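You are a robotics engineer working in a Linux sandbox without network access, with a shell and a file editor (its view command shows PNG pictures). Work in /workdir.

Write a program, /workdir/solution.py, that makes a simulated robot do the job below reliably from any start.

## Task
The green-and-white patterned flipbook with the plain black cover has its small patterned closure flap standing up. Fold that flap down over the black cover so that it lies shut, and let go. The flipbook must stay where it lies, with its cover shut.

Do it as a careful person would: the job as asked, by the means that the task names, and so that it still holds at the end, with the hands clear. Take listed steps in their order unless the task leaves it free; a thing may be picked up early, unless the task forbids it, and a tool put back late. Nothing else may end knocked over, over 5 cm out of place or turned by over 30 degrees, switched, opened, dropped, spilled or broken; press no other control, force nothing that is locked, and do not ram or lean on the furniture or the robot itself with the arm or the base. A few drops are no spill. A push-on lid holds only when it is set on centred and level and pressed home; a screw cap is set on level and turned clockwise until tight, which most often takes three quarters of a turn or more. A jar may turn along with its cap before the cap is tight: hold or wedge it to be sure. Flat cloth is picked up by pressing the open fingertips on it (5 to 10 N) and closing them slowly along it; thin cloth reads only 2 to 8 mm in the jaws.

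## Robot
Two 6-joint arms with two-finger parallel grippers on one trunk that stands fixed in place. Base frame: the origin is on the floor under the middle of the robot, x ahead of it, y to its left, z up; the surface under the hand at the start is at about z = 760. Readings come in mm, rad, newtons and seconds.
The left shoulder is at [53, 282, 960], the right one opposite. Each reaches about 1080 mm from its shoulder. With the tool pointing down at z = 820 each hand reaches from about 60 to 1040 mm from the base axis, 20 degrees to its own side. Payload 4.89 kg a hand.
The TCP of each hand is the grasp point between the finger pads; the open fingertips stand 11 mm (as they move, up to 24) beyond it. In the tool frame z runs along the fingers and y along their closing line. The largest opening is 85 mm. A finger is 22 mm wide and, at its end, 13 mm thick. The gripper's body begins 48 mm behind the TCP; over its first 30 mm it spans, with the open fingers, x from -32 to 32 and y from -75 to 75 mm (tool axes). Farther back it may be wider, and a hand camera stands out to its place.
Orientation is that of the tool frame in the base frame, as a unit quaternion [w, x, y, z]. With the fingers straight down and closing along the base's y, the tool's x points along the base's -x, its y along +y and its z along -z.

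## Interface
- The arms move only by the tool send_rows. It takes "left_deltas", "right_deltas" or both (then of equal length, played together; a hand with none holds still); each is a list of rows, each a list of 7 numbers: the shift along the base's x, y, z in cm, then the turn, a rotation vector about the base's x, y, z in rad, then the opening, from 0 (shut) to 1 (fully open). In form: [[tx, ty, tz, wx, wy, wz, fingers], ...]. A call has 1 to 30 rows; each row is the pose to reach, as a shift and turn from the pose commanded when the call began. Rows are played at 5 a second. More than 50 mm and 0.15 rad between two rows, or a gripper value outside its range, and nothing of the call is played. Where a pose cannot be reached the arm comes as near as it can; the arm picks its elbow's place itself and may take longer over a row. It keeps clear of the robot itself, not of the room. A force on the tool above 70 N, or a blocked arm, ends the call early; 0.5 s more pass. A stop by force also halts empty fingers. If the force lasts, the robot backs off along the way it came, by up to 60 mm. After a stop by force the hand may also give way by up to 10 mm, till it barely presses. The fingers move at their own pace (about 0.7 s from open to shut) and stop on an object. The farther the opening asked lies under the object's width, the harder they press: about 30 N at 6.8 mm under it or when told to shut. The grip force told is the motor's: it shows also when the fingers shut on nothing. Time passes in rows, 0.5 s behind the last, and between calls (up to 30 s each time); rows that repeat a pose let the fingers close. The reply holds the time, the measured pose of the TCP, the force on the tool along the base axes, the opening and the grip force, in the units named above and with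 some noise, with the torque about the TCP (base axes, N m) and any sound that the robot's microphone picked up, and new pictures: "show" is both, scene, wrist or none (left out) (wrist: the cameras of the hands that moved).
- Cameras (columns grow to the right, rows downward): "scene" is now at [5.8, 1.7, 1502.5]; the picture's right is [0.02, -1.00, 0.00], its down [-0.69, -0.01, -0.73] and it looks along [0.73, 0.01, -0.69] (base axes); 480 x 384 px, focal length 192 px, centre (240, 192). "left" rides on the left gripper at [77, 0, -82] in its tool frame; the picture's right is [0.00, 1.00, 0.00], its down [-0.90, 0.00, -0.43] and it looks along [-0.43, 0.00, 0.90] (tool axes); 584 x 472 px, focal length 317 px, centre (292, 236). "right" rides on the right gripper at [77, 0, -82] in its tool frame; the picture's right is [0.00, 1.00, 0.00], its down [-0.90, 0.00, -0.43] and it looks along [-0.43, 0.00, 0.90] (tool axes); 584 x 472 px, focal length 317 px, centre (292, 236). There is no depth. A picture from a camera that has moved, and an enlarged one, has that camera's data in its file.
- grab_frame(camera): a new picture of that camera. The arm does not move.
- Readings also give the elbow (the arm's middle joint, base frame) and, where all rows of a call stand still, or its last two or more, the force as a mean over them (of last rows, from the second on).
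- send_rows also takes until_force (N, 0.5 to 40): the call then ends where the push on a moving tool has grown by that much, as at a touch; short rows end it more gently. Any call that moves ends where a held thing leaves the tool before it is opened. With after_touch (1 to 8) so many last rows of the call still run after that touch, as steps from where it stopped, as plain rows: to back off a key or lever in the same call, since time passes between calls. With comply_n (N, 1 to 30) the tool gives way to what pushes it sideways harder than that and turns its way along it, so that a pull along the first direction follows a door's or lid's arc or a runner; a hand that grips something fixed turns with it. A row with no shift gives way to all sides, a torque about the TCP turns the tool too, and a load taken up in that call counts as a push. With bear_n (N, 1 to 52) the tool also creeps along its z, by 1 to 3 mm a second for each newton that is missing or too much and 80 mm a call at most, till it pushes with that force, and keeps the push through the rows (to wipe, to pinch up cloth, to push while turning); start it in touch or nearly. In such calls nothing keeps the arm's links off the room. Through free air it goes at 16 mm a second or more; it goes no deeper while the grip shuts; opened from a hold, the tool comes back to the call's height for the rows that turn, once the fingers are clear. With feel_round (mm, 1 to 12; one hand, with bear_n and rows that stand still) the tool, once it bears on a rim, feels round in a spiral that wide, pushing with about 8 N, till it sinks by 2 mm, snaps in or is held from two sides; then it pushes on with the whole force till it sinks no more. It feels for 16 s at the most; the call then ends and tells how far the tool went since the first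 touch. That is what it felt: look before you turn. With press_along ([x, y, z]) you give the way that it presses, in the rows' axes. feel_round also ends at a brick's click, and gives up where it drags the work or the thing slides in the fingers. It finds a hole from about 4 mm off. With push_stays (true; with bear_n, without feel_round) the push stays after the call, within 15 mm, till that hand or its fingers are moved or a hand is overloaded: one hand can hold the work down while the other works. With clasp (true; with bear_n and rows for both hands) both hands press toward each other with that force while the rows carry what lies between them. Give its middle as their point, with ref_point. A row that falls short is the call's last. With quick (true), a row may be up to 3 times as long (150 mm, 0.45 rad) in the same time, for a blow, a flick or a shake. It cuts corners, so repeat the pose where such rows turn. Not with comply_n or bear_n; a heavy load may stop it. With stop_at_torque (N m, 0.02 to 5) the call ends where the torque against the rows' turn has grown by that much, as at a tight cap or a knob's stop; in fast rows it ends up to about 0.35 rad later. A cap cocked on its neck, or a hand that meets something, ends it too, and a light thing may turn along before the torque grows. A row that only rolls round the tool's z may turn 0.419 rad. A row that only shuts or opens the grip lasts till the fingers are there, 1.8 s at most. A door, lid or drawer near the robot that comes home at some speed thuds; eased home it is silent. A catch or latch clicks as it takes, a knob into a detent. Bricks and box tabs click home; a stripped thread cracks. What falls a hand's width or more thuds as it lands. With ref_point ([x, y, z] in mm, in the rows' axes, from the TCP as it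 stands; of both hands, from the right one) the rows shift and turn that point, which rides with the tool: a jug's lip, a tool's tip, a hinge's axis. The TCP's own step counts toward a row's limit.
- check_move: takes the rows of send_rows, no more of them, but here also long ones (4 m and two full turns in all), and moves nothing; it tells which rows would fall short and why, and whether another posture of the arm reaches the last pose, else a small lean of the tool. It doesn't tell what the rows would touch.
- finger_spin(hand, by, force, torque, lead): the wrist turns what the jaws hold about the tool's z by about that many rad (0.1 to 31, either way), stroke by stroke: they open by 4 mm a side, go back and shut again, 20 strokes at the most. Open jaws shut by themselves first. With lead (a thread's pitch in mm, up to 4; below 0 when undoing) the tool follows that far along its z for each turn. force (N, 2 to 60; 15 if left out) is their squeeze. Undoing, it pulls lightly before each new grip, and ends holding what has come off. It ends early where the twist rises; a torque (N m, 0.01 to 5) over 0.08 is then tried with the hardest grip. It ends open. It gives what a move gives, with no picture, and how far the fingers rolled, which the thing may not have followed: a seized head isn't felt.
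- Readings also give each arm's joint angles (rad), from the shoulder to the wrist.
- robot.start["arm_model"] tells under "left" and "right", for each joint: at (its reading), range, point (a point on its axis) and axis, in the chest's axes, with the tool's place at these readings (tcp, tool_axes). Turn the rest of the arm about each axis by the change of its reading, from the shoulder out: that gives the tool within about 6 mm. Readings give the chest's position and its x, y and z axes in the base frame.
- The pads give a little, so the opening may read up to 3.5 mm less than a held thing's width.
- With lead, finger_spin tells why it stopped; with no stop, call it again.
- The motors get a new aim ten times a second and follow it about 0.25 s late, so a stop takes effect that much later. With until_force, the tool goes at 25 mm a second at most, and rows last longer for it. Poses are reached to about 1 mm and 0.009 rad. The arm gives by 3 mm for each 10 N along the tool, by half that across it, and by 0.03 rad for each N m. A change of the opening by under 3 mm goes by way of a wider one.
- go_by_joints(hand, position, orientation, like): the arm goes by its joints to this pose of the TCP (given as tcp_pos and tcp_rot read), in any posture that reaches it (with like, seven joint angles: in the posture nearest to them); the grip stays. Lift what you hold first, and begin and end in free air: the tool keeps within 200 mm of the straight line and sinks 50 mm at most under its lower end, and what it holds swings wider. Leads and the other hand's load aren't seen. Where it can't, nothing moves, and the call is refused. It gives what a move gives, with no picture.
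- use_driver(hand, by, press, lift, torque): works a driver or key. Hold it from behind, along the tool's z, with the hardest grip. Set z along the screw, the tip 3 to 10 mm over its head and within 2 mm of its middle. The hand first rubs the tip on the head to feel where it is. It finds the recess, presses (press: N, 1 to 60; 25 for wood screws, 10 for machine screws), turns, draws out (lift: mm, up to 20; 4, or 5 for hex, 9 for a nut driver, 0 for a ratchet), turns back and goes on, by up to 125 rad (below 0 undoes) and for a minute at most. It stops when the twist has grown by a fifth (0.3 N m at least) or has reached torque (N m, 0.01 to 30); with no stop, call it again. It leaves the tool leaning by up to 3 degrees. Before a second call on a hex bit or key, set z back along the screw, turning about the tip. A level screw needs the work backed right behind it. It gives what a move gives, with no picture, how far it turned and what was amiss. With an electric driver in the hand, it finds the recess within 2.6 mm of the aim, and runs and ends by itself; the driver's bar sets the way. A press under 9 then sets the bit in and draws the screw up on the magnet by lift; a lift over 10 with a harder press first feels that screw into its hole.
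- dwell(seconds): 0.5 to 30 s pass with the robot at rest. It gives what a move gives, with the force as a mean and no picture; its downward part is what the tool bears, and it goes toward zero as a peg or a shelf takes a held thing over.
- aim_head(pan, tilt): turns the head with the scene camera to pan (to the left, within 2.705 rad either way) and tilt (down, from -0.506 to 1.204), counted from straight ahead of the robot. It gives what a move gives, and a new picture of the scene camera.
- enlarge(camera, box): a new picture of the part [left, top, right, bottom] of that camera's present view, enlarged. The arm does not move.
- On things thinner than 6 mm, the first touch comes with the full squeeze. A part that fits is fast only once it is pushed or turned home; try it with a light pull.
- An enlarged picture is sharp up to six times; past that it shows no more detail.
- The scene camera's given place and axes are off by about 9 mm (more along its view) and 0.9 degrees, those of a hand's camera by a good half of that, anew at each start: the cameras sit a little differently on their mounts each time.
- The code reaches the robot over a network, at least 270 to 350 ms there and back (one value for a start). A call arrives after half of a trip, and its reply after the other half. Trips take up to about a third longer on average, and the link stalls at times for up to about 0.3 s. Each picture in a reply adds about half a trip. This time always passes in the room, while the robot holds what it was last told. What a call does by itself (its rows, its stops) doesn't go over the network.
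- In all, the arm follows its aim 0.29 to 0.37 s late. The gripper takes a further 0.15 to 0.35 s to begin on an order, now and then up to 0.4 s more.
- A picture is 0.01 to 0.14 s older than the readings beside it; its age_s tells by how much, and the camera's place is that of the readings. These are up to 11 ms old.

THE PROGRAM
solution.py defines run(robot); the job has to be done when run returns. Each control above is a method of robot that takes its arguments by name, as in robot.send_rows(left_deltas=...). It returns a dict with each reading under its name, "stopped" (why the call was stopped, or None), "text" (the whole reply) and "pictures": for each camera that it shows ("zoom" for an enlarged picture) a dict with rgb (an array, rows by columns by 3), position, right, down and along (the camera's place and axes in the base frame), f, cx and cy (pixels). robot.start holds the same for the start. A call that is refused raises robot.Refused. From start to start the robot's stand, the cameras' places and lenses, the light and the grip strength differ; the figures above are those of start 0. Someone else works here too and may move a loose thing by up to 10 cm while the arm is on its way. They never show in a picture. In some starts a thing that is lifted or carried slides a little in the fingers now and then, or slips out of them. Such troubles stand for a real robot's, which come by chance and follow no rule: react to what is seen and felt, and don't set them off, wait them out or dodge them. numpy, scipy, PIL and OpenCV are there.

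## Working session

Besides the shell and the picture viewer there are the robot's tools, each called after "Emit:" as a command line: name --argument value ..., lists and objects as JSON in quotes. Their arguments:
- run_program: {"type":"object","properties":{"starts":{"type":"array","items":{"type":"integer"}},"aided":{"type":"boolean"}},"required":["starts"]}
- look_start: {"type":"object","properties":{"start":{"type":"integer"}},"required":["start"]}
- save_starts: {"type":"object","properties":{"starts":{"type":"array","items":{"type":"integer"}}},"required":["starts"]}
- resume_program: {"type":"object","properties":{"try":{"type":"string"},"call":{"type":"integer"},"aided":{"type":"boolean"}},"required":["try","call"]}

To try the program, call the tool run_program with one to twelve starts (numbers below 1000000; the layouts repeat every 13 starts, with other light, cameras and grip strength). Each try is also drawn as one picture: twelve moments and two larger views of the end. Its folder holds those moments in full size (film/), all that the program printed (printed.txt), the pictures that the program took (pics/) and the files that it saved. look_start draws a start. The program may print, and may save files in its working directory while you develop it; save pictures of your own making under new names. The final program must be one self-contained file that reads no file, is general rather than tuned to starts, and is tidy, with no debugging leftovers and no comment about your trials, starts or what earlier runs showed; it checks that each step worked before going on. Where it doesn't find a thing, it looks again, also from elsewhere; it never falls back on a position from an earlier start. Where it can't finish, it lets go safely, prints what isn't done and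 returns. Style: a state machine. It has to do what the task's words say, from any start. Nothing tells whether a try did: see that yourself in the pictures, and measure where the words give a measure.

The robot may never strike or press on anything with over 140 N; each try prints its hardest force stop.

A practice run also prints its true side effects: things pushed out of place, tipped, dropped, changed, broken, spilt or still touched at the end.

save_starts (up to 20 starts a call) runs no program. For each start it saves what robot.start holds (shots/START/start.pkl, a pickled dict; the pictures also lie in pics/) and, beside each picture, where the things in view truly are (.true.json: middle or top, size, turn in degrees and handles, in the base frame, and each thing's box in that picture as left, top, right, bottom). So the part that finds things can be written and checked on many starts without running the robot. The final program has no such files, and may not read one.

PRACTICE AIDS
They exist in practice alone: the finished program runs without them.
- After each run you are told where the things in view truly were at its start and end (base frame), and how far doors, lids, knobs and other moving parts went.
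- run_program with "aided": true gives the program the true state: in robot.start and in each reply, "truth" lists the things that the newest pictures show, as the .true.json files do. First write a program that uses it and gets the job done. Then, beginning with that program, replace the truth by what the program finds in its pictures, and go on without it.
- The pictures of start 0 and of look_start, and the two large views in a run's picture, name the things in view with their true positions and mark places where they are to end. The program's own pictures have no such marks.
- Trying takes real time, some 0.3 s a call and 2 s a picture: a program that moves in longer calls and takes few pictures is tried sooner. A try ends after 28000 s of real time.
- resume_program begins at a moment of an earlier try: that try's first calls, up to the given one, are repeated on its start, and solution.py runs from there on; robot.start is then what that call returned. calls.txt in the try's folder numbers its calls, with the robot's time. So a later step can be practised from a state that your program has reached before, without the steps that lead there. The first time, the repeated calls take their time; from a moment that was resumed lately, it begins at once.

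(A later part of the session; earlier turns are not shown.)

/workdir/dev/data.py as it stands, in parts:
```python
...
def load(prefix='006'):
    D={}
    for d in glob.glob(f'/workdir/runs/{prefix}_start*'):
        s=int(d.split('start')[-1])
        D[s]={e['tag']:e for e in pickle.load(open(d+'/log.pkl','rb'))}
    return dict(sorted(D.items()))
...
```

```bash
cd /workdir && cp dev/main.py solution.py && wc -l solution.py && cat solution.py
```

```text
558 solution.py
"""Fold the closure flap of the black-covered flipbook shut.

The head camera finds the black cover, a hand camera measures it, and the shut fingertips lead
the flap's free edge round its hinge, bearing on it from above so that the book does not slide.
The hand leans outward with its camera on top: that gives reach and keeps the wrist low.

Lengths are in mm, angles in rad and places in the base frame, unless said otherwise.
"""
from collections import Counter
from dataclasses import dataclass
from enum import Enum, auto
from itertools import product

import cv2
import numpy as np
from scipy.spatial.transform import Rotation

UP = np.array([0.0, 0.0, 1.0])
TABLE_Z = 760.0

# The flipbook. "Ahead" is the way from the flap's hinge across the cover to the spine.
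COVER_Z = TABLE_Z + 4.0
HINGE_UNDER_COVER = 2.0
COVER_WIDTH = 100.0
COVER_BEGINS, COVER_ENDS = 15.5, 68.0  # ahead of the hinge
FLAP_LENGTH = 27.5
FLAP_FACE = 2.8  # from the hinge's axis to the flap's outer face
SHUT_ANGLE = np.radians(6)

# The hand, with its fingers shut.
TIP_BEYOND_TCP = 24.0
TIP_HALF_WIDTH, TIP_HALF_THICKNESS = 11.0, 6.0
FINGER_END = np.array([0.0, 21.4, 118.0])  # the black fingers' end, in the hand camera's axes
FINGER_END_WIDTH = 20.0
LEAN = np.radians(45)

# Places of the fingertips: (x, y to the hand's own side, z) or (behind the hinge, over the cover).
HOME = (540.0, 350.0, 930.0)
LOOKOUT = (600.0, 330.0, 1020.0)
STAGE = (630.0, 290.0, 870.0)
FAR_VIEW = (90.0, 75.0)
NEAR_VIEW = (15.0, 45.0)

HEAD_TILT = 0.68
OUTLOOKS = [("scene", 0.0), ("right", 0.5), ("left", -0.5), ("scene", 0.6), ("scene", -0.6)]
SEARCH_SPOTS = [(x, y) for x in (900.0, 600.0) for y in (0.0, -350.0, 350.0, -650.0, 650.0)]
SKEWS = np.radians([0, 10, -10, 20, -20, 32, -32, 45, -45])  # hand's heading less the book's
JAM_FORCE, PRESS_FORCE = 7.0, 3.0
SAME_PLACE = 6.0
MAX_VISITS = 10


# ---------------------------------------------------------------- seeing

def direction(heading):
    return np.array([np.cos(heading), np.sin(heading), 0.0])


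@dataclass
class Frame:
    """A level frame. A book's frame is over the middle of the hinge and heads for the spine."""
    origin: np.ndarray
    heading: float

    def point(self, ahead, left=0.0, up=0.0):
        return (self.origin + ahead * direction(self.heading)
                + left * direction(self.heading + np.pi / 2) + up * UP)

    def distance(self, other):
        return max(np.linalg.norm(self.point(ahead) - other.point(ahead))
                   for ahead in (0.0, COVER_ENDS))


@dataclass
class Sighting:
    book: Frame
    black_begins: float  # ahead of the hinge; the flap hides the cover up to there
    camera: np.ndarray


def book_from_spine(spine, heading):
    return Frame(spine - COVER_ENDS * direction(heading), heading)


def camera_axes(picture):
    return np.array([picture["right"], picture["down"], picture["along"]])


def project(picture, points):
    """Pixel places of points; those behind the camera fall outside the picture."""
    local = (points - picture["position"]) @ camera_axes(picture).T
    depth = local[..., 2:]
    pixels = picture["f"] * local[..., :2] / np.maximum(depth, 1.0) + [picture["cx"], picture["cy"]]
    return np.where(depth > 1.0, pixels, -1e4)


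def top_view(picture, frame, aheads, lefts):
    """The frame's level as seen from above (rows: aheads), and where the picture shows it."""
    points = frame.point(aheads[:, None, None], lefts[None, :, None])
    pixels = (project(picture, points) - 0.5).astype(np.float32)
    height, width = picture["rgb"].shape[:2]
    seen = np.all((pixels >= 0) & (pixels <= [width - 1, height - 1]), axis=-1)
    return cv2.remap(picture["rgb"], pixels, None, cv2.INTER_LINEAR).astype(np.float32), seen


def dark_patches(picture, around, radius):
    """Yields the middle, the short sides' heading and the depth of dark, cover-shaped patches."""
    scale = 1.5
    span = np.arange(-radius, radius, scale)
    frame = Frame(np.array([around[0], around[1], COVER_Z]), 0.0)
    view, seen = top_view(picture, frame, span, span)
    if not seen.any():
        return
    grey = view.mean(axis=2)
    grey[~seen] = np.median(grey[seen])
    coarse = cv2.resize(grey, None, fx=0.2, fy=0.2, interpolation=cv2.INTER_AREA).astype(np.uint8)
    table = cv2.resize(cv2.medianBlur(coarse, 31), grey.shape[::-1])
    disc = cv2.getStructuringElement(cv2.MORPH_ELLIPSE, (9, 9))
    for darkness in (0.45, 0.33, 0.6):
        dark = cv2.morphologyEx((grey < darkness * table).astype(np.uint8), cv2.MORPH_OPEN, disc)
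        for outline in cv2.findContours(dark, cv2.RETR_EXTERNAL, cv2.CHAIN_APPROX_SIMPLE)[0]:
            corners = cv2.boxPoints(cv2.minAreaRect(outline))[:, ::-1] * scale - radius
            short, long = sorted(np.diff(corners[:3], axis=0), key=np.linalg.norm)
            depth, width = np.linalg.norm(short), np.linalg.norm(long)
            filled = cv2.contourArea(outline) * scale ** 2 > 0.6 * width * depth
            if abs(width / COVER_WIDTH - 1) < 0.15 and 24 < depth < 62 and filled:
                yield frame.point(*corners.mean(axis=0)), np.arctan2(short[1], short[0]), depth


def looks_like_book(picture, book):
    """Is there a plain black cover here, with a light green pattern on the hinge's side?"""
    def colours(aheads, lefts):
        view, seen = top_view(picture, book, aheads, lefts)
        red, green, blue = view[seen].T + 8
        return (red + green + blue) / 3, np.log(green / red), seen.all()

    span, across = np.arange(-110.0, 110.0, 4.0), np.arange(-42.0, 43.0)
    table, table_green, _ = colours(span + COVER_ENDS / 2, span)
    cover, cover_green, cover_seen = colours(np.arange(COVER_ENDS - 22, COVER_ENDS - 5), across)
    band, band_green, band_seen = colours(np.arange(2.0, COVER_BEGINS - 4), across)
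    if not (cover_seen and band_seen):
        return False
    table, table_green = np.median(table), np.median(table_green)
    return (np.percentile(cover, 90) < 0.45 * table
            and abs(np.median(cover_green) - table_green) < 0.12
            and np.median(band) > 0.42 * table
            and 0.12 < np.mean(band_green > table_green + 0.06) < 0.95)


def find_books(picture, around, radius):
    """Yields rough frames of what looks like the flipbook, within radius of a place."""
    for middle, heading, depth in dark_patches(picture, around, radius):
        for way in sorted((heading, heading + np.pi), key=np.cos, reverse=True):
            book = book_from_spine(middle + depth / 2 * direction(way), way)
            if looks_like_book(picture, book):
                yield book
                break


def edge_offsets(profiles, black, table, step):
    """How far along each row the black ends: halfway up the first rise in brightness."""
    offsets = []
    for profile in profiles:
        rise = np.argmax(profile > black + 0.25 * (table - black))
        part = profile[max(rise - round(2.5 / step), 0):rise + round(2.5 / step)]
        level = (black + min(part.max(), table)) / 2
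        index = max(np.argmax(profile > level), 1)
        offsets.append(step * np.interp(level, profile[index - 1:index + 1], [index - 1, index]))
    return np.array(offsets)


def on_one_line(x, y, tolerance):
    """Marks the largest set of the points that lies along a straight line."""
    first, second = np.triu_indices(len(x), len(x) // 3)
    slopes = (y[second] - y[first]) / (x[second] - x[first])
    misses = np.abs(y - y[first, None] - slopes[:, None] * (x - x[first, None]))
    return misses[np.argmin(np.minimum(misses, tolerance).sum(axis=1))] < tolerance


def fit_cover(picture, book):
    """Fits the cover's edges: the better frame, its width and where the black begins, or None."""
    def grey(aheads, lefts):
        return top_view(picture, book, aheads, lefts)[0].mean(axis=2)

    step, inside = 0.25, COVER_ENDS - 16
    reach = np.arange(0.0, 0.65 * COVER_WIDTH, step)
    across, along = np.arange(-42.0, 43.0), inside + np.arange(-8.0, 9.0)
    beside = COVER_WIDTH / 2 + np.arange(6.0, 14.0)
    levels = np.median(grey(along, across)), np.median(grey(along, np.r_[beside, -beside]))
    to_spine = edge_offsets(grey(inside + reach, across).T, *levels, step)
    to_flap = np.median(edge_offsets(grey(inside - reach, across[15:-15]).T, *levels, step))
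    left, right = (np.median(edge_offsets(grey(along, side * reach), *levels, step))
                   for side in (1, -1))
    straight = on_one_line(across, to_spine, 1.0)
    if straight.mean() < 0.35 or abs((left + right) / COVER_WIDTH - 1) > 0.15:
        return None
    slope, to_spine = np.polyfit(across[straight], to_spine[straight], 1)
    spine = book.point(inside + to_spine, (left - right) / 2)
    return (book_from_spine(spine, book.heading - np.arctan(slope)), left + right,
            COVER_ENDS - to_spine - to_flap)


def finger_ray(pictures):
    """The hand camera's line of sight to the end of its shut fingers, in its own axes.

    The fingers are what is dark in all of the pictures, which are taken from different places.
    Where they do not show clearly, the camera is taken to sit as it was drawn up.
    """
    greys = [picture["rgb"].mean(axis=2) for picture in pictures]
    dark = (np.max([grey / np.median(grey) for grey in greys], axis=0) < 0.58).astype(np.uint8)
    dark = cv2.morphologyEx(dark, cv2.MORPH_CLOSE, np.ones((5, 1)))
    dark = cv2.morphologyEx(dark, cv2.MORPH_OPEN, np.ones((5, 5)))
    labels = cv2.connectedComponents(dark)[1]
    fingers = np.isin(labels, labels[-1][labels[-1] > 0])
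    first, last = fingers.argmax(axis=1), fingers.shape[1] - fingers[:, ::-1].argmax(axis=1)
    f, cx, cy = (pictures[0][key] for key in ("f", "cx", "cy"))
    wide = fingers.any(axis=1) & (last - first > 0.8 * f * FINGER_END_WIDTH / FINGER_END[2])
    row = np.argmax(wide)
    column = np.median((first + last)[row:row + 30]) / 2
    ray = np.array([(column - cx) / f, (row - cy) / f, 1.0])
    plausible = np.linalg.norm(ray * FINGER_END[2] - FINGER_END) < 18
    return ray if plausible else FINGER_END / FINGER_END[2]


def sight_book(picture, ray, around):
    """Measures the book in a hand camera's picture, or gives None.

    The camera's mounting error is taken out: across its view by where it sees the fingers,
    along its view by how wide it sees the cover.
    """
    axes = camera_axes(picture)
    position = picture["position"] + (FINGER_END - ray * FINGER_END[2]) @ axes
    sight_line = ray @ axes
    for book in find_books({**picture, "position": position}, around, 240.0):
        camera = position
        for _ in range(3):
            fit = fit_cover({**picture, "position": camera}, book)
            if fit is None:
                break
            book, width, black_begins = fit
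            shift = sight_line * (COVER_Z - camera[2]) / sight_line[2] * (1 - COVER_WIDTH / width)
            camera = camera + shift
        else:
            if COVER_BEGINS - 4 < black_begins < FLAP_LENGTH * 1.6:
                return Sighting(book, black_begins, camera)
    return None


def flap_angle(sightings):
    """The flap's angle that best explains how much of the cover it hides from each camera."""
    angles = np.radians(np.arange(0.0, 91.0))
    edge_ahead = FLAP_LENGTH * np.cos(angles) - (FLAP_FACE - HINGE_UNDER_COVER) * np.sin(angles)
    edge_up = FLAP_LENGTH * np.sin(angles) + FLAP_FACE * np.cos(angles) - HINGE_UNDER_COVER
    misfit = 0.0
    for sighting in sightings:
        offset = sighting.camera - sighting.book.origin
        ahead, up = offset @ direction(sighting.book.heading), offset[2]
        hidden = ahead + (edge_ahead - ahead) * up / (up - edge_up)
        misfit = misfit + (np.maximum(hidden, COVER_BEGINS) - sighting.black_begins) ** 2
    return angles[np.argmin(misfit)]


# ---------------------------------------------------------------- moving

@dataclass
class Pose:
    tcp: np.ndarray
    turn: Rotation


def tip_pose(tip, heading=0.0, lean=0.0, roll=0.0):
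    """The pose with the fingertips' end at tip, leaning from straight down toward a heading."""
    turn = Rotation.from_euler("ZYZ", [heading, np.pi - lean, roll])
    return Pose(np.asarray(tip) - turn.apply([0.0, 0.0, TIP_BEYOND_TCP]), turn)


def view_pose(book, heading, view):
    behind, over = view
    return tip_pose(book.point(0.0, up=over) - behind * direction(heading), heading, LEAN, np.pi)


def fold_poses(book, heading):
    """The fingertips' end follows the flap's free edge, closing in a little to bear down on it."""
    angles = np.radians(np.linspace(105, 30, 16))
    radii = FLAP_LENGTH + np.linspace(5.5, 2.0, len(angles))
    lead = TIP_HALF_THICKNESS * abs(np.sin(heading - book.heading))
    tips = book.point((radii * np.cos(angles) - lead)[:, None],
                      up=(radii * np.sin(angles) - HINGE_UNDER_COVER)[:, None])
    return [tip_pose(tip, heading, LEAN, np.pi) for tip in tips]


def raised(pose, height):
    return Pose(pose.tcp + height * UP, pose.turn)


def resting_pose(book, heading):
    """Where the fingertips' lower edge rests on the shut flap."""
    last = fold_poses(book, heading)[-1]
    edge = last.tcp + last.turn.apply([-TIP_HALF_WIDTH, 0.0, TIP_BEYOND_TCP])
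    return raised(last, COVER_Z - HINGE_UNDER_COVER + FLAP_FACE - edge[2])


def work_poses(book, heading):
    """Poses that span the whole job, with some reach to spare."""
    spare = Frame(book.point(5.0, up=-5.0), book.heading)
    return [view_pose(book, heading, FAR_VIEW), view_pose(book, heading, NEAR_VIEW),
            resting_pose(spare, heading)]


class Hand:
    """One arm, the pose last commanded to it and its way back home."""

    def __init__(self, robot, side):
        self.robot, self.side = robot, side
        self.mirror = np.array([1.0, 1.0 if side == "left" else -1.0, 1.0])
        self.home = tip_pose(self.mirror * HOME)
        self.pose = self.measured(robot.start)
        self.opening = 1.0
        self.way_back = []
        self.is_home = False

    def measured(self, reply):
        w, x, y, z = reply[f"{self.side}_tcp_rot"]
        return Pose(np.array(reply[f"{self.side}_tcp_pos"]), Rotation.from_quat([x, y, z, w]))

    def rows(self, poses):
        rows = [np.r_[(pose.tcp - self.pose.tcp) / 10,
                      (pose.turn * self.pose.turn.inv()).as_rotvec(), self.opening].tolist()
                for pose in poses]
        return {f"{self.side}_deltas": rows}

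    def way_out(self, heading, spin):
        """From home to the leaning posture, bringing the camera on top one way round or the other."""
        home, stage = self.mirror * HOME, self.mirror * STAGE
        heading = np.arctan2(np.sin(heading), np.cos(heading))
        return [tip_pose(home, roll=spin * np.pi / 3),
                tip_pose(home, heading / 2, roll=spin * 2 * np.pi / 3),
                tip_pose(stage, heading, LEAN, spin * 5 * np.pi / 6)]

    def can_reach(self, poses):
        return "fall short" not in self.robot.check_move(**self.rows(poses))["text"]

    def move(self, waypoints, step=30.0, **options):
        """Goes through the waypoints in straight lines. Tells whether it got there untouched."""
        poses, last = [], self.pose
        for goal in waypoints:
            shift, turn = goal.tcp - last.tcp, (goal.turn * last.turn.inv()).as_rotvec()
            count = int(np.ceil(max(np.linalg.norm(shift) / step, np.linalg.norm(turn) / 0.13, 1)))
            poses += [Pose(last.tcp + part * shift, Rotation.from_rotvec(part * turn) * last.turn)
                      for part in np.arange(1, count + 1) / count]
            last = goal
        for first in range(0, len(poses), 22):
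            batch = poses[first:first + 22]
            reply = self.robot.send_rows(**self.rows(batch), **options)
            reached = self.measured(reply)
            if reply["stopped"] or np.linalg.norm(reached.tcp - batch[-1].tcp) > 5:
                self.pose = reached
                return False
            self.pose = batch[-1]
            if "leant on" in reply["text"]:
                return False
        return True

    def go_out(self, waypoints):
        """Moves through the waypoints and remembers them for the way back."""
        self.is_home = False
        for waypoint in waypoints:
            if not self.move([waypoint]):
                return False
            self.way_back.insert(0, waypoint)
        return True

    def go_home(self):
        """Rises clear of the things on the table, comes back the way it went out, and opens."""
        clearance = COVER_Z + FAR_VIEW[1] - self.pose.tcp[2]
        if clearance > 0:
            self.move([raised(self.pose, clearance)], step=10.0)
        while self.way_back:
            self.move([self.way_back.pop(0)])
        self.opening = 1.0
        self.is_home = self.move([self.home])

    def picture(self):
        return self.robot.grab_frame(camera=self.side)["pictures"][self.side]


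# ---------------------------------------------------------------- the job

class State(Enum):
    SURVEY = auto()
    SET_OUT = auto()
    APPROACH = auto()
    AIM = auto()
    FOLD = auto()
    PRESS = auto()
    CHECK = auto()
    DONE = auto()
    FAILED = auto()


class Job:
    """Each working state is the method of that name, which returns the next state."""

    def __init__(self, robot):
        self.robot = robot
        self.hands = {side: Hand(robot, side) for side in ("right", "left")}
        self.hand, self.skew = None, 0.0  # the hand at work, and its heading less the book's
        self.finger_pictures = []
        self.book = None
        self.far_sighting = None  # None while only a rough place of the book is known
        self.empty_places = []
        self.blocked_ways = set()
        self.trouble = "the attempts ran out"

    @property
    def heading(self):
        return self.book.heading + self.skew

    def run(self):
        state, visits = State.SURVEY, Counter()
        try:
            while state not in (State.DONE, State.FAILED) and visits[state] < MAX_VISITS:
                visits[state] += 1
                state = getattr(self, state.name.lower())()
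        except self.robot.Refused as refusal:
            self.trouble = f"a call was refused ({refusal})"
        try:
            self.withdraw()
        except self.robot.Refused as refusal:
            print(f"The hand could not go all the way back ({refusal}).")
        if state is State.DONE:
            print("Done: the flap lies shut on the black cover.")
        else:
            print(f"Not done: the flap is not known to be shut, as {self.trouble}.")

    def survey(self):
        """Finds the book roughly, passing over places where a close look twice found none."""
        for book in self.search():
            if sum(book.distance(place) < 25 for place in self.empty_places) < 2:
                self.book, self.far_sighting = book, None
                return State.SET_OUT
        self.trouble = "no camera found the flipbook"
        return State.FAILED

    def set_out(self):
        """Brings out a hand that reaches the book; for a rough place, a view of it will do."""
        self.withdraw()
        for skew, hand, spin in product(SKEWS, self.hands.values(), (1, -1)):
            heading = self.book.heading + skew
            way_out, poses = hand.way_out(heading, spin), work_poses(self.book, heading)
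            if ((hand.side, skew) not in self.blocked_ways
                    and hand.can_reach(way_out + (poses if self.far_sighting else poses[:1]))):
                self.hand, self.skew = hand, skew
                hand.opening = 0.0
                if not hand.go_out(way_out):
                    return self.blocked()
                self.finger_pictures = [hand.picture()]
                return State.APPROACH
        self.trouble = "no hand reaches the flipbook"
        return State.FAILED

    def approach(self):
        """Measures the book from behind, wherever it lies by now, and fits the heading to it."""
        if not self.hand.move([view_pose(self.book, self.heading, FAR_VIEW)]):
            return self.blocked()
        self.finger_pictures.append(self.hand.picture())
        self.far_sighting = self.sight(self.finger_pictures[-1])
        if self.far_sighting is None:
            self.trouble = "the hand camera did not find the flipbook"
            self.empty_places.append(self.book)
            return State.SURVEY
        shift = self.far_sighting.book.distance(self.book)
        self.book = self.far_sighting.book
        for skew in SKEWS:
            if ((self.hand.side, skew) not in self.blocked_ways
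                    and self.hand.can_reach(work_poses(self.book, self.book.heading + skew))):
                self.skew = skew
                return State.AIM if shift < 20 else State.APPROACH
        return State.SET_OUT

    def aim(self):
        """Measures again from just behind the flap; the book has to lie as it did before."""
        if not self.hand.move([view_pose(self.book, self.heading, NEAR_VIEW)], step=15.0):
            return self.blocked()
        sighting = self.sight(self.hand.picture())
        if sighting is None or sighting.book.distance(self.book) > SAME_PLACE:
            self.trouble = "the flipbook was not seen to stay in one place"
            return State.APPROACH
        self.book = sighting.book
        return State.DONE if flap_angle([self.far_sighting, sighting]) <= SHUT_ANGLE else State.FOLD

    def fold(self):
        """Leads the flap most of the way down; a folding flap takes hardly any force."""
        poses = fold_poses(self.book, self.heading)
        if (self.hand.move(poses[:1], step=5.0, until_force=JAM_FORCE)
                and self.hand.move(poses[1:], step=1.5, until_force=JAM_FORCE)):
            return State.PRESS
        self.trouble = "the fingers met something firm"
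        return State.CHECK

    def press(self):
        """Eases the flap down until the cover is felt under it."""
        rest = resting_pose(self.book, self.heading)
        untouched = self.hand.move([raised(rest, -6.0)], step=0.4, until_force=PRESS_FORCE)
        felt = not untouched and abs(self.hand.pose.tcp[2] - rest.tcp[2]) < 3
        self.trouble = "it did not stay down" if felt else "it was not felt to meet the cover"
        return State.CHECK

    def check(self):
        """Lets go, and measures the flap's angle from two places."""
        self.hand.move([raised(self.hand.pose, 15.0)], step=4.0)
        sightings = []
        for view in (NEAR_VIEW, FAR_VIEW):
            if not self.hand.move([view_pose(self.book, self.heading, view)], step=15.0):
                return self.blocked()
            sightings.append(self.sight(self.hand.picture()))
        if not all(sightings) or sightings[0].book.distance(sightings[1].book) > SAME_PLACE:
            return State.APPROACH
        angle, slid = flap_angle(sightings), sightings[0].book.distance(self.book)
        print(f"The flap is at {np.degrees(angle):.0f} degrees; the book has moved {slid:.0f} mm.")
        return State.DONE if angle <= SHUT_ANGLE else State.APPROACH

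    def search(self):
        """Yields what looks like the book, in enlarged parts of one outlook after another."""
        for camera, pan in OUTLOOKS:
            self.withdraw()
            if camera == "scene":
                picture, zoom = self.robot.aim_head(pan=pan, tilt=HEAD_TILT)["pictures"][camera], 3
            else:
                hand = self.hands[camera]
                hand.go_out([tip_pose(hand.mirror * LOOKOUT, pan, LEAN)])
                picture, zoom = hand.picture(), 2
            size = np.array(picture["rgb"].shape[1::-1])
            for spot in SEARCH_SPOTS:
                middle = project(picture, np.array([*spot, TABLE_Z]))
                if np.all((middle > 0) & (middle < size)):
                    corner = np.clip(middle - size / zoom / 2, 0, size - size / zoom)
                    box = [int(value) for value in (*corner, *(corner + size / zoom))]
                    enlarged = self.robot.enlarge(camera=camera, box=box)["pictures"]["zoom"]
                    yield from find_books(enlarged, spot, 330.0)

    def sight(self, picture):
        ray = finger_ray(self.finger_pictures)
        return sight_book(picture, ray, self.book.point(COVER_ENDS / 2))

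    def blocked(self):
        self.trouble = "the arm's way was blocked"
        self.blocked_ways.add((self.hand.side, self.skew))
        return State.SET_OUT

    def withdraw(self):
        for hand in self.hands.values():
            if not hand.is_home:
                hand.go_home()


def run(robot):
    Job(robot).run()
```

Emit:
run_program --starts '[13,16,17,18]'

```text
start 13: the program ran to its end; ended at 58 s after 27 calls; force stops 0; side effects: none; picture: runs/008_start13/film.png
truly, at the start (base frame, mm): closure flap middle [966.0, -52.0, 776.0], turned to 85.0 degrees (shut 0.0, open 178.0); backing card middle [765.0, -325.0, 760.0], turned -84.0 degrees; white yarn middle [807.0, -287.0, 762.0]; punch pliers middle [872.0, -155.0, 771.0], turned -69.0 degrees; punch pliers handle middle [852.0, -120.0, 771.0], turned to -0.0 degrees (shut 0.0, open 19.0); black card strip middle [773.0, 225.0, 760.0]; paste pot lid middle [925.0, -350.0, 807.0], turned -90.0 degrees; patterned paper strip middle [799.0, 148.0, 761.0]; paste pot middle [925.0, -350.0, 785.0], turned -90.0 degrees; card scrap middle [745.0, 365.0, 760.0], turned -76.0 degrees; mailing envelope middle [775.0, -565.0, 760.0], turned -93.0 degrees; red envelope flap middle [809.0, -567.0, 764.0], turned to 7.0 degrees (shut 0.0, open 175.0); white chenille tie middle [915.0, 227.0, 763.0]
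truly, at the end (base frame, mm): closure flap middle [979.0, -46.0, 764.0], turned to -0.0 degrees (shut 0.0, open 178.0); card scrap middle [745.0, 365.0, 760.0], turned -76.0 degrees; backing card middle [765.0, -325.0, 760.0], turned -84.0 degrees; black card strip middle [773.0, 225.0, 760.0]; gift tag middle [745.0, 520.0, 760.0], turned 8.0 degrees; white yarn middle [807.0, -287.0, 762.0]; gift tag middle [740.0, 600.0, 760.0], turned -5.0 degrees; mailing envelope middle [775.0, -565.0, 760.0], turned -93.0 degrees; patterned paper strip middle [799.0, 148.0, 761.0]; red envelope flap middle [809.0, -567.0, 764.0], turned to 7.0 degrees (shut 0.0, open 175.0); journal card middle [855.0, 510.0, 760.0], turned -94.0 degrees; paste pot lid middle [925.0, -350.0, 807.0], turned -90.0 degrees; corner rounder lever middle [926.0, 395.0, 809.0], turned to -0.0 degrees (shut 0.0, open 16.0); punch pliers middle [872.0, -155.0, 771.0], turned -69.0 degrees; paste pot middle [925.0, -350.0, 785.0], turned -90.0 degrees; felt dauber middle [920.0, -430.0, 795.0], turned -90.0 degrees
truly, parts that move: closure flap turns from 0 (shut) to 178 (open) degrees: 85 at the start, -0 to 85 on the way, -0 at the end; punch pliers handle turns from 0 (shut) to 19 (open) degrees: -0 at the start, -0 to -0 on the way, -0 at the end; red envelope flap turns from 0 (shut) to 175 (open) degrees: 7 at the start, 7 to 7 on the way, 7 at the end; corner rounder lever turns from 0 (shut) to 16 (open) degrees: -0 at the start, -0 to -0 on the way, -0 at the end; black flipbook cover turns from 0 (shut) to 178 (open) degrees: -0 at the start, -0 to -0 on the way, -0 at the end; finished flipbook flap turns from -8 (shut) to 150 (open) degrees: -0 at the start, -0 to -0 on the way, -0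 at the end; blue envelope flap turns from 0 (shut) to 175 (open) degrees: 150 at the start, 150 to 150 on the way, 150 at the end
The flap is at 2 degrees; the book has moved 1 mm.
Done: the flap lies shut on the black cover.

start 16: the program ran to its end; ended at 55 s after 30 calls; force stops 0; side effects: none; picture: runs/008_start16/film.png
truly, at the start (base frame, mm): closure flap middle [966.0, -52.0, 776.0], turned to 85.0 degrees (shut 0.0, open 178.0); backing card middle [765.0, -325.0, 760.0], turned -84.0 degrees; white yarn middle [807.0, -287.0, 762.0]; card scrap middle [745.0, 365.0, 760.0], turned -76.0 degrees; black card strip middle [773.0, 225.0, 760.0]; punch pliers middle [872.0, -155.0, 771.0], turned -69.0 degrees; patterned paper strip middle [799.0, 148.0, 761.0]; paste pot lid middle [925.0, -350.0, 807.0], turned -90.0 degrees; punch pliers handle middle [852.0, -120.0, 771.0], turned to -0.0 degrees (shut 0.0, open 19.0); paste pot middle [925.0, -350.0, 785.0], turned -90.0 degrees; felt dauber middle [920.0, -430.0, 795.0], turned -90.0 degrees; mailing envelope middle [775.0, -565.0, 760.0], turned -93.0 degrees; gift tag middle [745.0, 520.0, 760.0], turned 8.0 degrees; red envelope flap middle [809.0, -567.0, 764.0], turned to 7.0 degrees (shut 0.0, open 175.0); white chenille tie middle [915.0, 227.0, 763.0]; corner rounder lever middle [926.0, 395.0, 809.0], turned to -0.0 degrees (shut 0.0, open 16.0)
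truly, at the end (base frame, mm): closure flap middle [979.0, -45.0, 764.0], turned to -0.0 degrees (shut 0.0, open 178.0); card scrap middle [745.0, 365.0, 760.0], turned -76.0 degrees; backing card middle [765.0, -325.0, 760.0], turned -84.0 degrees; black card strip middle [773.0, 225.0, 760.0]; gift tag middle [745.0, 520.0, 760.0], turned 8.0 degrees; white yarn middle [807.0, -287.0, 762.0]; mailing envelope middle [775.0, -565.0, 760.0], turned -93.0 degrees; gift tag middle [740.0, 600.0, 760.0], turned -5.0 degrees; patterned paper strip middle [799.0, 148.0, 761.0]; red envelope flap middle [809.0, -567.0, 764.0], turned to 7.0 degrees (shut 0.0, open 175.0); journal card middle [855.0, 510.0, 760.0], turned -94.0 degrees; paste pot lid middle [925.0, -350.0, 807.0], turned -90.0 degrees; corner rounder lever middle [926.0, 395.0, 809.0], turned to -0.0 degrees (shut 0.0, open 16.0); punch pliers middle [872.0, -155.0, 771.0], turned -69.0 degrees; paste pot middle [925.0, -350.0, 785.0], turned -90.0 degrees; felt dauber middle [920.0, -430.0, 795.0], turned -90.0 degrees
truly, parts that move: closure flap turns from 0 (shut) to 178 (open) degrees: 85 at the start, -0 to 85 on the way, -0 at the end; punch pliers handle turns from 0 (shut) to 19 (open) degrees: -0 at the start, -0 to -0 on the way, -0 at the end; red envelope flap turns from 0 (shut) to 175 (open) degrees: 7 at the start, 7 to 7 on the way, 7 at the end; corner rounder lever turns from 0 (shut) to 16 (open) degrees: -0 at the start, -0 to -0 on the way, -0 at the end; black flipbook cover turns from 0 (shut) to 178 (open) degrees: -0 at the start, -0 to -0 on the way, -0 at the end; finished flipbook flap turns from -8 (shut) to 150 (open) degrees: -0 at the start, -0 to -0 on the way, -0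 at the end; blue envelope flap turns from 0 (shut) to 175 (open) degrees: 150 at the start, 150 to 150 on the way, 150 at the end
The flap is at 1 degrees; the book has moved 1 mm.
Done: the flap lies shut on the black cover.

start 17: the program ran to its end; ended at 54 s after 27 calls; force stops 0; side effects: none; picture: runs/008_start17/film.png
truly, at the start (base frame, mm): closure flap middle [916.0, -2.0, 776.0], turned to 85.0 degrees (shut 0.0, open 178.0); black card strip middle [723.0, 275.0, 760.0]; patterned paper strip middle [749.0, 198.0, 761.0]; card scrap middle [695.0, 415.0, 760.0], turned -76.0 degrees; backing card middle [715.0, -275.0, 760.0], turned -84.0 degrees; white yarn middle [757.0, -237.0, 762.0]; white chenille tie middle [865.0, 277.0, 763.0]; white chenille tie middle [891.0, 265.0, 777.0]; finished flipbook cover middle [901.0, 256.0, 772.0], turned to -0.0 degrees (shut 0.0, open 160.0); corner rounder lever middle [876.0, 445.0, 809.0], turned to -0.0 degrees (shut 0.0, open 16.0); finished flipbook middle [903.0, 245.0, 768.0], turned -90.0 degrees; finished flipbook flap middle [911.0, 228.0, 770.0], turned to -0.0 degrees (shut -8.0, open 150.0); punch pliers middle [822.0, -105.0, 771.0], turned -69.0 degrees; punch pliers handle middle [802.0, -70.0, 771.0], turned to -0.0 degrees (shut 0.0, open 19.0); corner rounder middle [860.0, 445.0, 783.0], turned -90.0 degrees; paste pot lid middle [875.0, -300.0, 807.0], turned -90.0 degrees
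truly, at the end (base frame, mm): closure flap middle [929.0, 5.0, 764.0], turned to -0.0 degrees (shut 0.0, open 178.0); card scrap middle [695.0, 415.0, 760.0], turned -76.0 degrees; backing card middle [715.0, -275.0, 760.0], turned -84.0 degrees; black card strip middle [723.0, 275.0, 760.0]; white yarn middle [757.0, -237.0, 762.0]; mailing envelope middle [725.0, -515.0, 760.0], turned -93.0 degrees; patterned paper strip middle [749.0, 198.0, 761.0]; gift tag middle [695.0, 570.0, 760.0], turned 8.0 degrees; red envelope flap middle [759.0, -517.0, 764.0], turned to 7.0 degrees (shut 0.0, open 175.0); paste pot lid middle [875.0, -300.0, 807.0], turned -90.0 degrees; felt dauber middle [870.0, -380.0, 795.0], turned -90.0 degrees; corner rounder lever middle [876.0, 445.0, 809.0], turned to -0.0 degrees (shut 0.0, open 16.0); paste pot middle [875.0, -300.0, 785.0], turned -90.0 degrees; white chenille tie middle [865.0, 277.0, 763.0]; gift tag middle [690.0, 650.0, 760.0], turned -5.0 degrees; corner rounder middle [860.0, 445.0, 783.0], turned -90.0 degrees
truly, parts that move: closure flap turns from 0 (shut) to 178 (open) degrees: 85 at the start, -0 to 85 on the way, -0 at the end; finished flipbook cover turns from 0 (shut) to 160 (open) degrees: -0 at the start, -0 to -0 on the way, -0 at the end; corner rounder lever turns from 0 (shut) to 16 (open) degrees: -0 at the start, -0 to -0 on the way, -0 at the end; finished flipbook flap turns from -8 (shut) to 150 (open) degrees: -0 at the start, -0 to -0 on the way, -0 at the end; punch pliers handle turns from 0 (shut) to 19 (open) degrees: -0 at the start, -0 to -0 on the way, -0 at the end; red envelope flap turns from 0 (shut) to 175 (open) degrees: 7 at the start, 7 to 7 on the way, 7 at the end; black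 flipbook cover turns from 0 (shut) to 178 (open) degrees: -0 at the start, -0 to -0 on the way, -0 at the end; blue envelope flap turns from 0 (shut) to 175 (open) degrees: 150 at the start, 150 to 150 on the way, 150 at the end
The flap is at 0 degrees; the book has moved 1 mm.
Done: the flap lies shut on the black cover.

start 18: the program ran to its end; ended at 57 s after 30 calls; force stops 0; side effects: none; picture: runs/008_start18/film.png
truly, at the start (base frame, mm): closure flap middle [966.0, -2.0, 776.0], turned to 85.0 degrees (shut 0.0, open 178.0); backing card middle [765.0, -275.0, 760.0], turned -84.0 degrees; white yarn middle [807.0, -237.0, 762.0]; card scrap middle [745.0, 415.0, 760.0], turned -76.0 degrees; paste pot lid middle [925.0, -300.0, 807.0], turned -90.0 degrees; felt dauber middle [920.0, -380.0, 795.0], turned -90.0 degrees; paste pot middle [925.0, -300.0, 785.0], turned -90.0 degrees; black card strip middle [773.0, 275.0, 760.0]; mailing envelope middle [775.0, -515.0, 760.0], turned -93.0 degrees; red envelope flap middle [809.0, -517.0, 764.0], turned to 7.0 degrees (shut 0.0, open 175.0); corner rounder lever middle [926.0, 445.0, 809.0], turned to -0.0 degrees (shut 0.0, open 16.0); punch pliers middle [872.0, -105.0, 771.0], turned -69.0 degrees; gift tag middle [745.0, 570.0, 760.0], turned 8.0 degrees; patterned paper strip middle [799.0, 198.0, 761.0]; corner rounder middle [910.0, 445.0, 783.0], turned -90.0 degrees; punch pliers handle middle [852.0, -70.0, 771.0], turned to -0.0 degrees (shut 0.0, open 19.0)
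truly, at the end (base frame, mm): closure flap middle [979.0, 5.0, 764.0], turned to -0.0 degrees (shut 0.0, open 178.0); card scrap middle [745.0, 415.0, 760.0], turned -76.0 degrees; backing card middle [765.0, -275.0, 760.0], turned -84.0 degrees; black card strip middle [773.0, 275.0, 760.0]; white yarn middle [807.0, -237.0, 762.0]; mailing envelope middle [775.0, -515.0, 760.0], turned -93.0 degrees; patterned paper strip middle [799.0, 198.0, 761.0]; gift tag middle [745.0, 570.0, 760.0], turned 8.0 degrees; red envelope flap middle [809.0, -517.0, 764.0], turned to 7.0 degrees (shut 0.0, open 175.0); gift tag middle [740.0, 650.0, 760.0], turned -5.0 degrees; paste pot lid middle [925.0, -300.0, 807.0], turned -90.0 degrees; felt dauber middle [920.0, -380.0, 795.0], turned -90.0 degrees; corner rounder lever middle [926.0, 445.0, 809.0], turned to -0.0 degrees (shut 0.0, open 16.0); paste pot middle [925.0, -300.0, 785.0], turned -90.0 degrees; journal card middle [855.0, 560.0, 760.0], turned -94.0 degrees; white chenille tie middle [915.0, 277.0, 763.0]
truly, parts that move: closure flap turns from 0 (shut) to 178 (open) degrees: 85 at the start, -0 to 85 on the way, -0 at the end; red envelope flap turns from 0 (shut) to 175 (open) degrees: 7 at the start, 7 to 7 on the way, 7 at the end; corner rounder lever turns from 0 (shut) to 16 (open) degrees: -0 at the start, -0 to -0 on the way, -0 at the end; punch pliers handle turns from 0 (shut) to 19 (open) degrees: -0 at the start, -0 to -0 on the way, -0 at the end; finished flipbook cover turns from 0 (shut) to 160 (open) degrees: -0 at the start, -0 to -0 on the way, -0 at the end; black flipbook cover turns from 0 (shut) to 178 (open) degrees: -0 at the start, -0 to -0 on the way, -0 at the end; blue envelope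 flap turns from 0 (shut) to 175 (open) degrees: 150 at the start, 150 to 150 on the way, 150 at the end; finished flipbook flap turns from -8 (shut) to 150 (open) degrees: -0 at the start, -0 to -0 on the way, -0 at the end
The flap is at 0 degrees; the book has moved 1 mm.
Done: the flap lies shut on the black cover.
```

View /workdir/runs/008_start16/film.png

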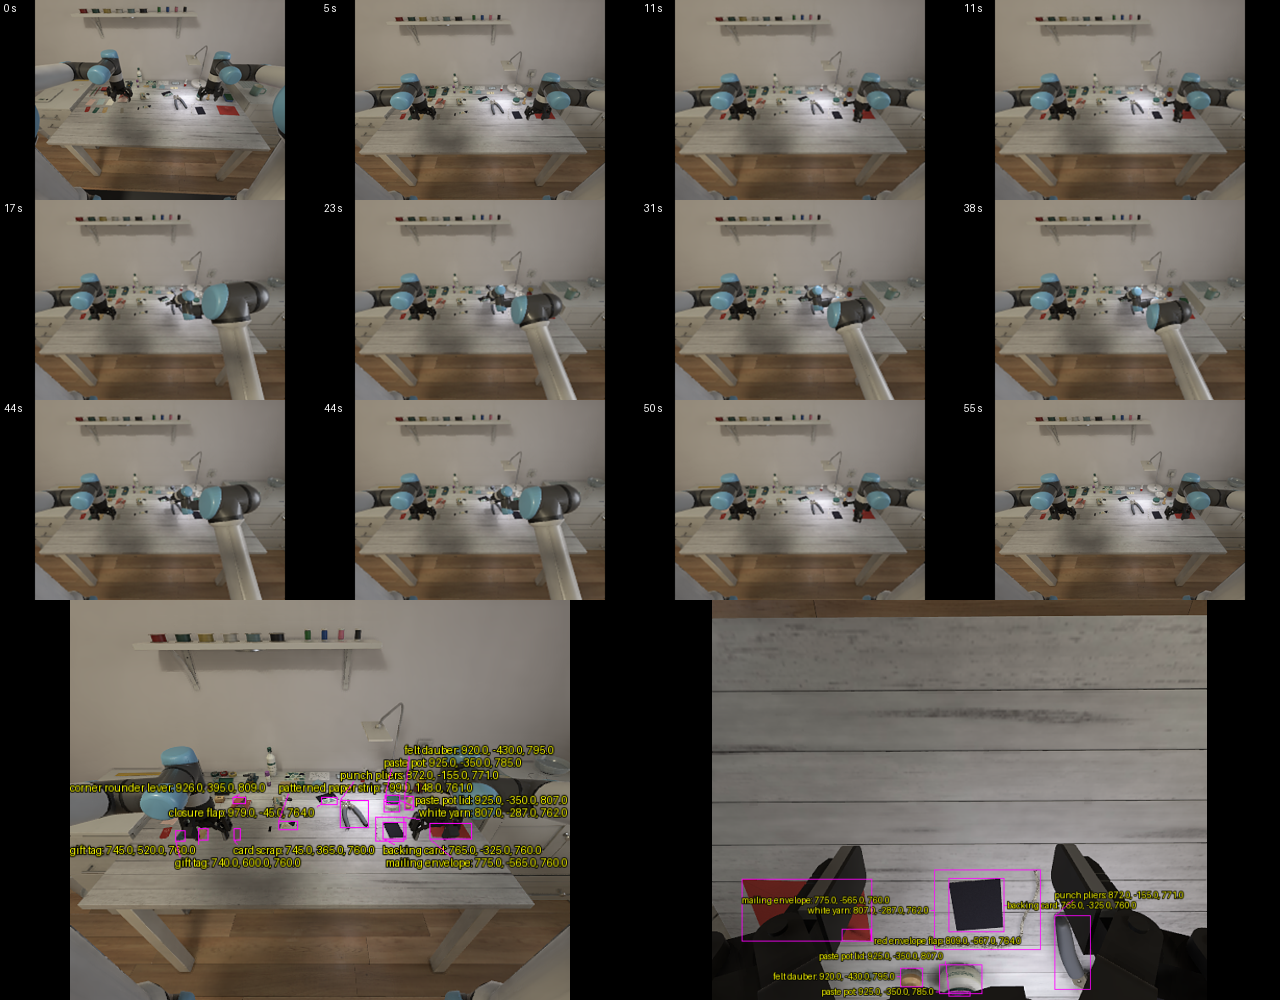

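```bash
cd /workdir && cat runs/008_start16/calls.txt | cut -c1-200; ls runs/008_start16 runs/008_start16/pics; cat dev/lib.py
```

```text
1 1.7 s send_rows
2 3.5 s send_rows
3 4.8 s aim_head
4 5.3 s enlarge
5 5.9 s check_move
6 8.8 s send_rows
7 11.2 s send_rows
8 13.5 s send_rows
9 13.9 s grab_frame
10 17.3 s send_rows
11 17.6 s grab_frame
12 18.2 s check_move
13 19.8 s send_rows
14 20.2 s grab_frame
15 20.9 s check_move
16 23.0 s send_rows
17 23.3 s grab_frame
18 25.4 s send_rows
19 30.9 s send_rows
20 33.4 s send_rows
21 37.7 s send_rows
22 39.4 s send_rows
23 41.2 s send_rows
24 41.5 s grab_frame
25 44.1 s send_rows
26 44.4 s grab_frame
27 47.8 s send_rows
28 50.2 s send_rows
29 52.6 s send_rows
30 55.3 s send_rows
runs/008_start16:
calls.txt
film
film.png
pics
printed.txt
solution.py

runs/008_start16/pics:
000_left.json
000_left.png
000_right.json
000_right.png
000_scene.json
000_scene.png
003_scene.json
003_scene.png
004_zoom.json
004_zoom.png
010_right.json
010_right.png
013_right.json
013_right.png
016_right.json
016_right.png
020_right.json
020_right.png
029_right.json
029_right.png
032_right.json
032_right.png
import numpy as np, pickle
from scipy.spatial.transform import Rotation as Rot

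def quat2R(q): return Rot.from_quat([q[1],q[2],q[3],q[0]])
def R2quat(R):
    q=R.as_quat(); return [q[3],q[0],q[1],q[2]]
def proj(p, X):
    d=np.asarray(X,float)-p['position']; z=d@p['along']
    return np.array([p['cx']+p['f']*(d@p['right'])/z, p['cy']+p['f']*(d@p['down'])/z])
DOWN=quat2R([0,0,1,0])
def toolR(az,tilt,roll=180):
    return Rot.from_euler('z',az,degrees=True)*Rot.from_euler('y',-tilt,degrees=True)*DOWN*Rot.from_euler('z',roll,degrees=True)
class Arm:
    def __init__(s,robot,hand):
        s.robot=robot; s.hand=hand; r=robot.start
        s.p=np.array(r[hand+'_tcp_pos'],float); s.R=quat2R(r[hand+'_tcp_rot']); s.r=r; s.grip=1.0
    def play(s,poses,grip=None,**kw):
        if grip is not None: s.grip=grip
        for i in range(0,len(poses),30):
            ch=poses[i:i+30]
            rows=[[float(v) for v in list((np.asarray(p)-s.p)/10)+list((R*s.R.inv()).as_rotvec())+[s.grip]] for p,R in ch]
            k=dict(kw)
            if i+30<len(poses): k.pop('show',None)
            s.r=s.robot.send_rows(**{s.hand+'_deltas':rows},**k)
            if s.r['stopped']:
                print('STOPPED',s.r['stopped'])
                s.p=np.array(s.r[s.hand+'_tcp_pos'],float); s.R=quat2R(s.r[s.hand+'_tcp_rot']); break
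            s.p,s.R=np.array(ch[-1][0],float),ch[-1][1]
        for l in s.r['text'].split('\n'):
            if not l.startswith(('left_','right_','chest','head','clock','truth')) and 'joints allow' not in l: print('  NOTE',l[:300])
        return s.r
    def line(s,p,R=None,step=40,rstep=0.12):
        R=s.R if R is None else R
        d=np.asarray(p,float)-s.p; w=(R*s.R.inv()).as_rotvec()
        n=int(max(1,np.ceil(np.linalg.norm(d)/step),np.ceil(np.linalg.norm(w)/rstep)))
        return [(s.p+d*k/n,Rot.from_rotvec(w*k/n)*s.R) for k in range(1,n+1)]
    def go(s,p,R=None,step=40,grip=None,**kw):
        return s.play(s.line(p,R,step),grip,**kw)
    def roll(s,a,grip=None):
        n=int(np.ceil(abs(a)/0.35))
        for half in range(2):
            m=(n+1)//2
            s.play([(s.p,s.R*Rot.from_rotvec([0,0,a/2*k/m])) for k in range(1,m+1)],grip)
    def st(s):
        h=s.hand; r=s.r
        return f"t={r['clock']} tcp={r[h+'_tcp_pos']} err={np.round(np.array(r[h+'_tcp_pos'])-s.p,1)} F={r[h+'_contact_force']} q={r[h+'_joint angles']}"
def truth(r,name):
    for t in r.get('truth',[]):
        if t['name']==name: return t
def tell(r):
    f=truth(r,'closure flap'); b=truth(r,'black flipbook cover')
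    return f"flap={f and (f['now'],f['pivot'],f['axis'])} cover={b and (b['now'],b['pivot'])}"
```

```bash
cd /workdir && ls shots | tr '\n' ' '; echo; python3 - <<'E'
import pickle,glob
for s in sorted(glob.glob('shots/*/start.pkl'),key=lambda p:int(p.split('/')[1])):
    d=pickle.load(open(s,'rb')); print(s,d['left_tcp_pos'],d['right_tcp_pos'])
E
cat dev/e4.py | head -60
```

```text
0 1 10 11 12 2 3 4 5 6 7 8 9 
shots/0/start.pkl [567.1, 259.1, 960.6] [641.6, -335.1, 949.7]
shots/1/start.pkl [631.4, 341.2, 1045.6] [666.5, -282.3, 1033.9]
shots/2/start.pkl [611.1, 235.5, 1017.8] [729.3, -274.4, 948.8]
shots/3/start.pkl [589.1, 269.9, 946.6] [660.7, -344.4, 992.1]
shots/4/start.pkl [521.4, 205.9, 1034.4] [565.1, -293.8, 1017.5]
shots/5/start.pkl [656.6, 221.9, 974.1] [653.2, -331.1, 996.2]
shots/6/start.pkl [542.0, 142.7, 1036.7] [681.3, -385.6, 950.4]
shots/7/start.pkl [566.5, 234.8, 992.4] [678.0, -333.2, 1027.8]
shots/8/start.pkl [707.1, 257.7, 1005.3] [637.5, -236.9, 966.8]
shots/9/start.pkl [690.1, 226.1, 949.6] [575.6, -333.3, 943.5]
shots/10/start.pkl [665.0, 227.2, 958.2] [676.1, -242.1, 990.3]
shots/11/start.pkl [581.0, 294.0, 1016.5] [624.4, -243.4, 1002.5]
shots/12/start.pkl [532.6, 174.2, 1038.6] [569.6, -244.7, 973.4]
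def run(robot):
    LOG=[]
    def keep(tag,r):
        for c,p in r['pictures'].items():
            LOG.append(dict(tag=tag,cam=c,pic=p,truth=r.get('truth'),tcp=r.get('right_tcp_pos'),rot=r.get('right_tcp_rot')))
    def frame(r):
        fl=truth(r,'closure flap'); P=np.array(fl['pivot']); ax=np.array(fl['axis']); ax/=np.linalg.norm(ax)
        fw=np.array([-ax[1],ax[0],0]); return P,fw,np.degrees(np.arctan2(fw[1],fw[0]))
    up=np.array([0,0,1.])
    r=robot.aim_head(pan=0.0,tilt=0.68); keep('wide',r)
    if not truth(r,'closure flap'): r=robot.start
    P,fw,az=frame(r); print('first',tell(r))
    u=proj(LOG[0]['pic'],P+35*fw)
    def zoom(tag,w,du=0):
        keep(tag,robot.enlarge(camera='scene',box=[int(u[0]+du-w/2),int(u[1]-w*.4),int(u[0]+du+w/2),int(u[1]+w*.4)]))
    zoom('z6',80); zoom('z3',160); zoom('z3r',160,90); zoom('z3l',160,-90)
    A=Arm(robot,'right')
    A.go([560,-300,950],grip=0.0)
    A.roll(2.6,0.0)
    R=toolR(az,45)
    def tcp(edge): return edge-R.apply([-11,0,24])
    r=A.go([620,-260,880],R,show='wrist'); keep('stage',r)
    r=A.go(tcp(P-85*fw+70*up),R,show='wrist'); keep('far',r); print('far',tell(r))
    if truth(r,'closure flap'): P,fw,az=frame(r); R=toolR(az,45)
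    r=A.go(tcp(P-22*fw+36*up),R,step=20,show='wrist'); keep('near',r); print('near',tell(r))
    P,fw,az=frame(r); R=toolR(az,45)
    ps=[]
    W=np.array([(-10,27),(-3.1,23.7),(3.7,21.3),(9.8,17.1),(13.4,13.4),(17,8),(19,6)])
    A.go(tcp(P+W[0,0]*fw+W[0,1]*up),R,step=8)
    for a,b in zip(W[:-1],W[1:]):
        for k in range(1,5):
            d,h=a+(b-a)*k/4; ps.append((tcp(P+d*fw+h*up),R))
    r=A.play(ps)
    r=A.go(tcp(P+19*fw-2*up),R,step=0.4,until_force=3); print(np.round(np.array(r['right_tcp_pos'])+R.apply([-11,0,24])-P,1))
    r=A.go(tcp(P+15*fw+25*up),R,step=6)
    r=A.go(tcp(P-22*fw+36*up),R,step=15,show='wrist'); keep('near2',r); print('near2',tell(r))
    r=A.go(tcp(P-85*fw+70*up),R,show='wrist'); keep('far2',r)
    r=A.go([620,-260,880],R)
    zoom('z6end',80)
    pickle.dump(LOG,open('log.pkl','wb'))
```

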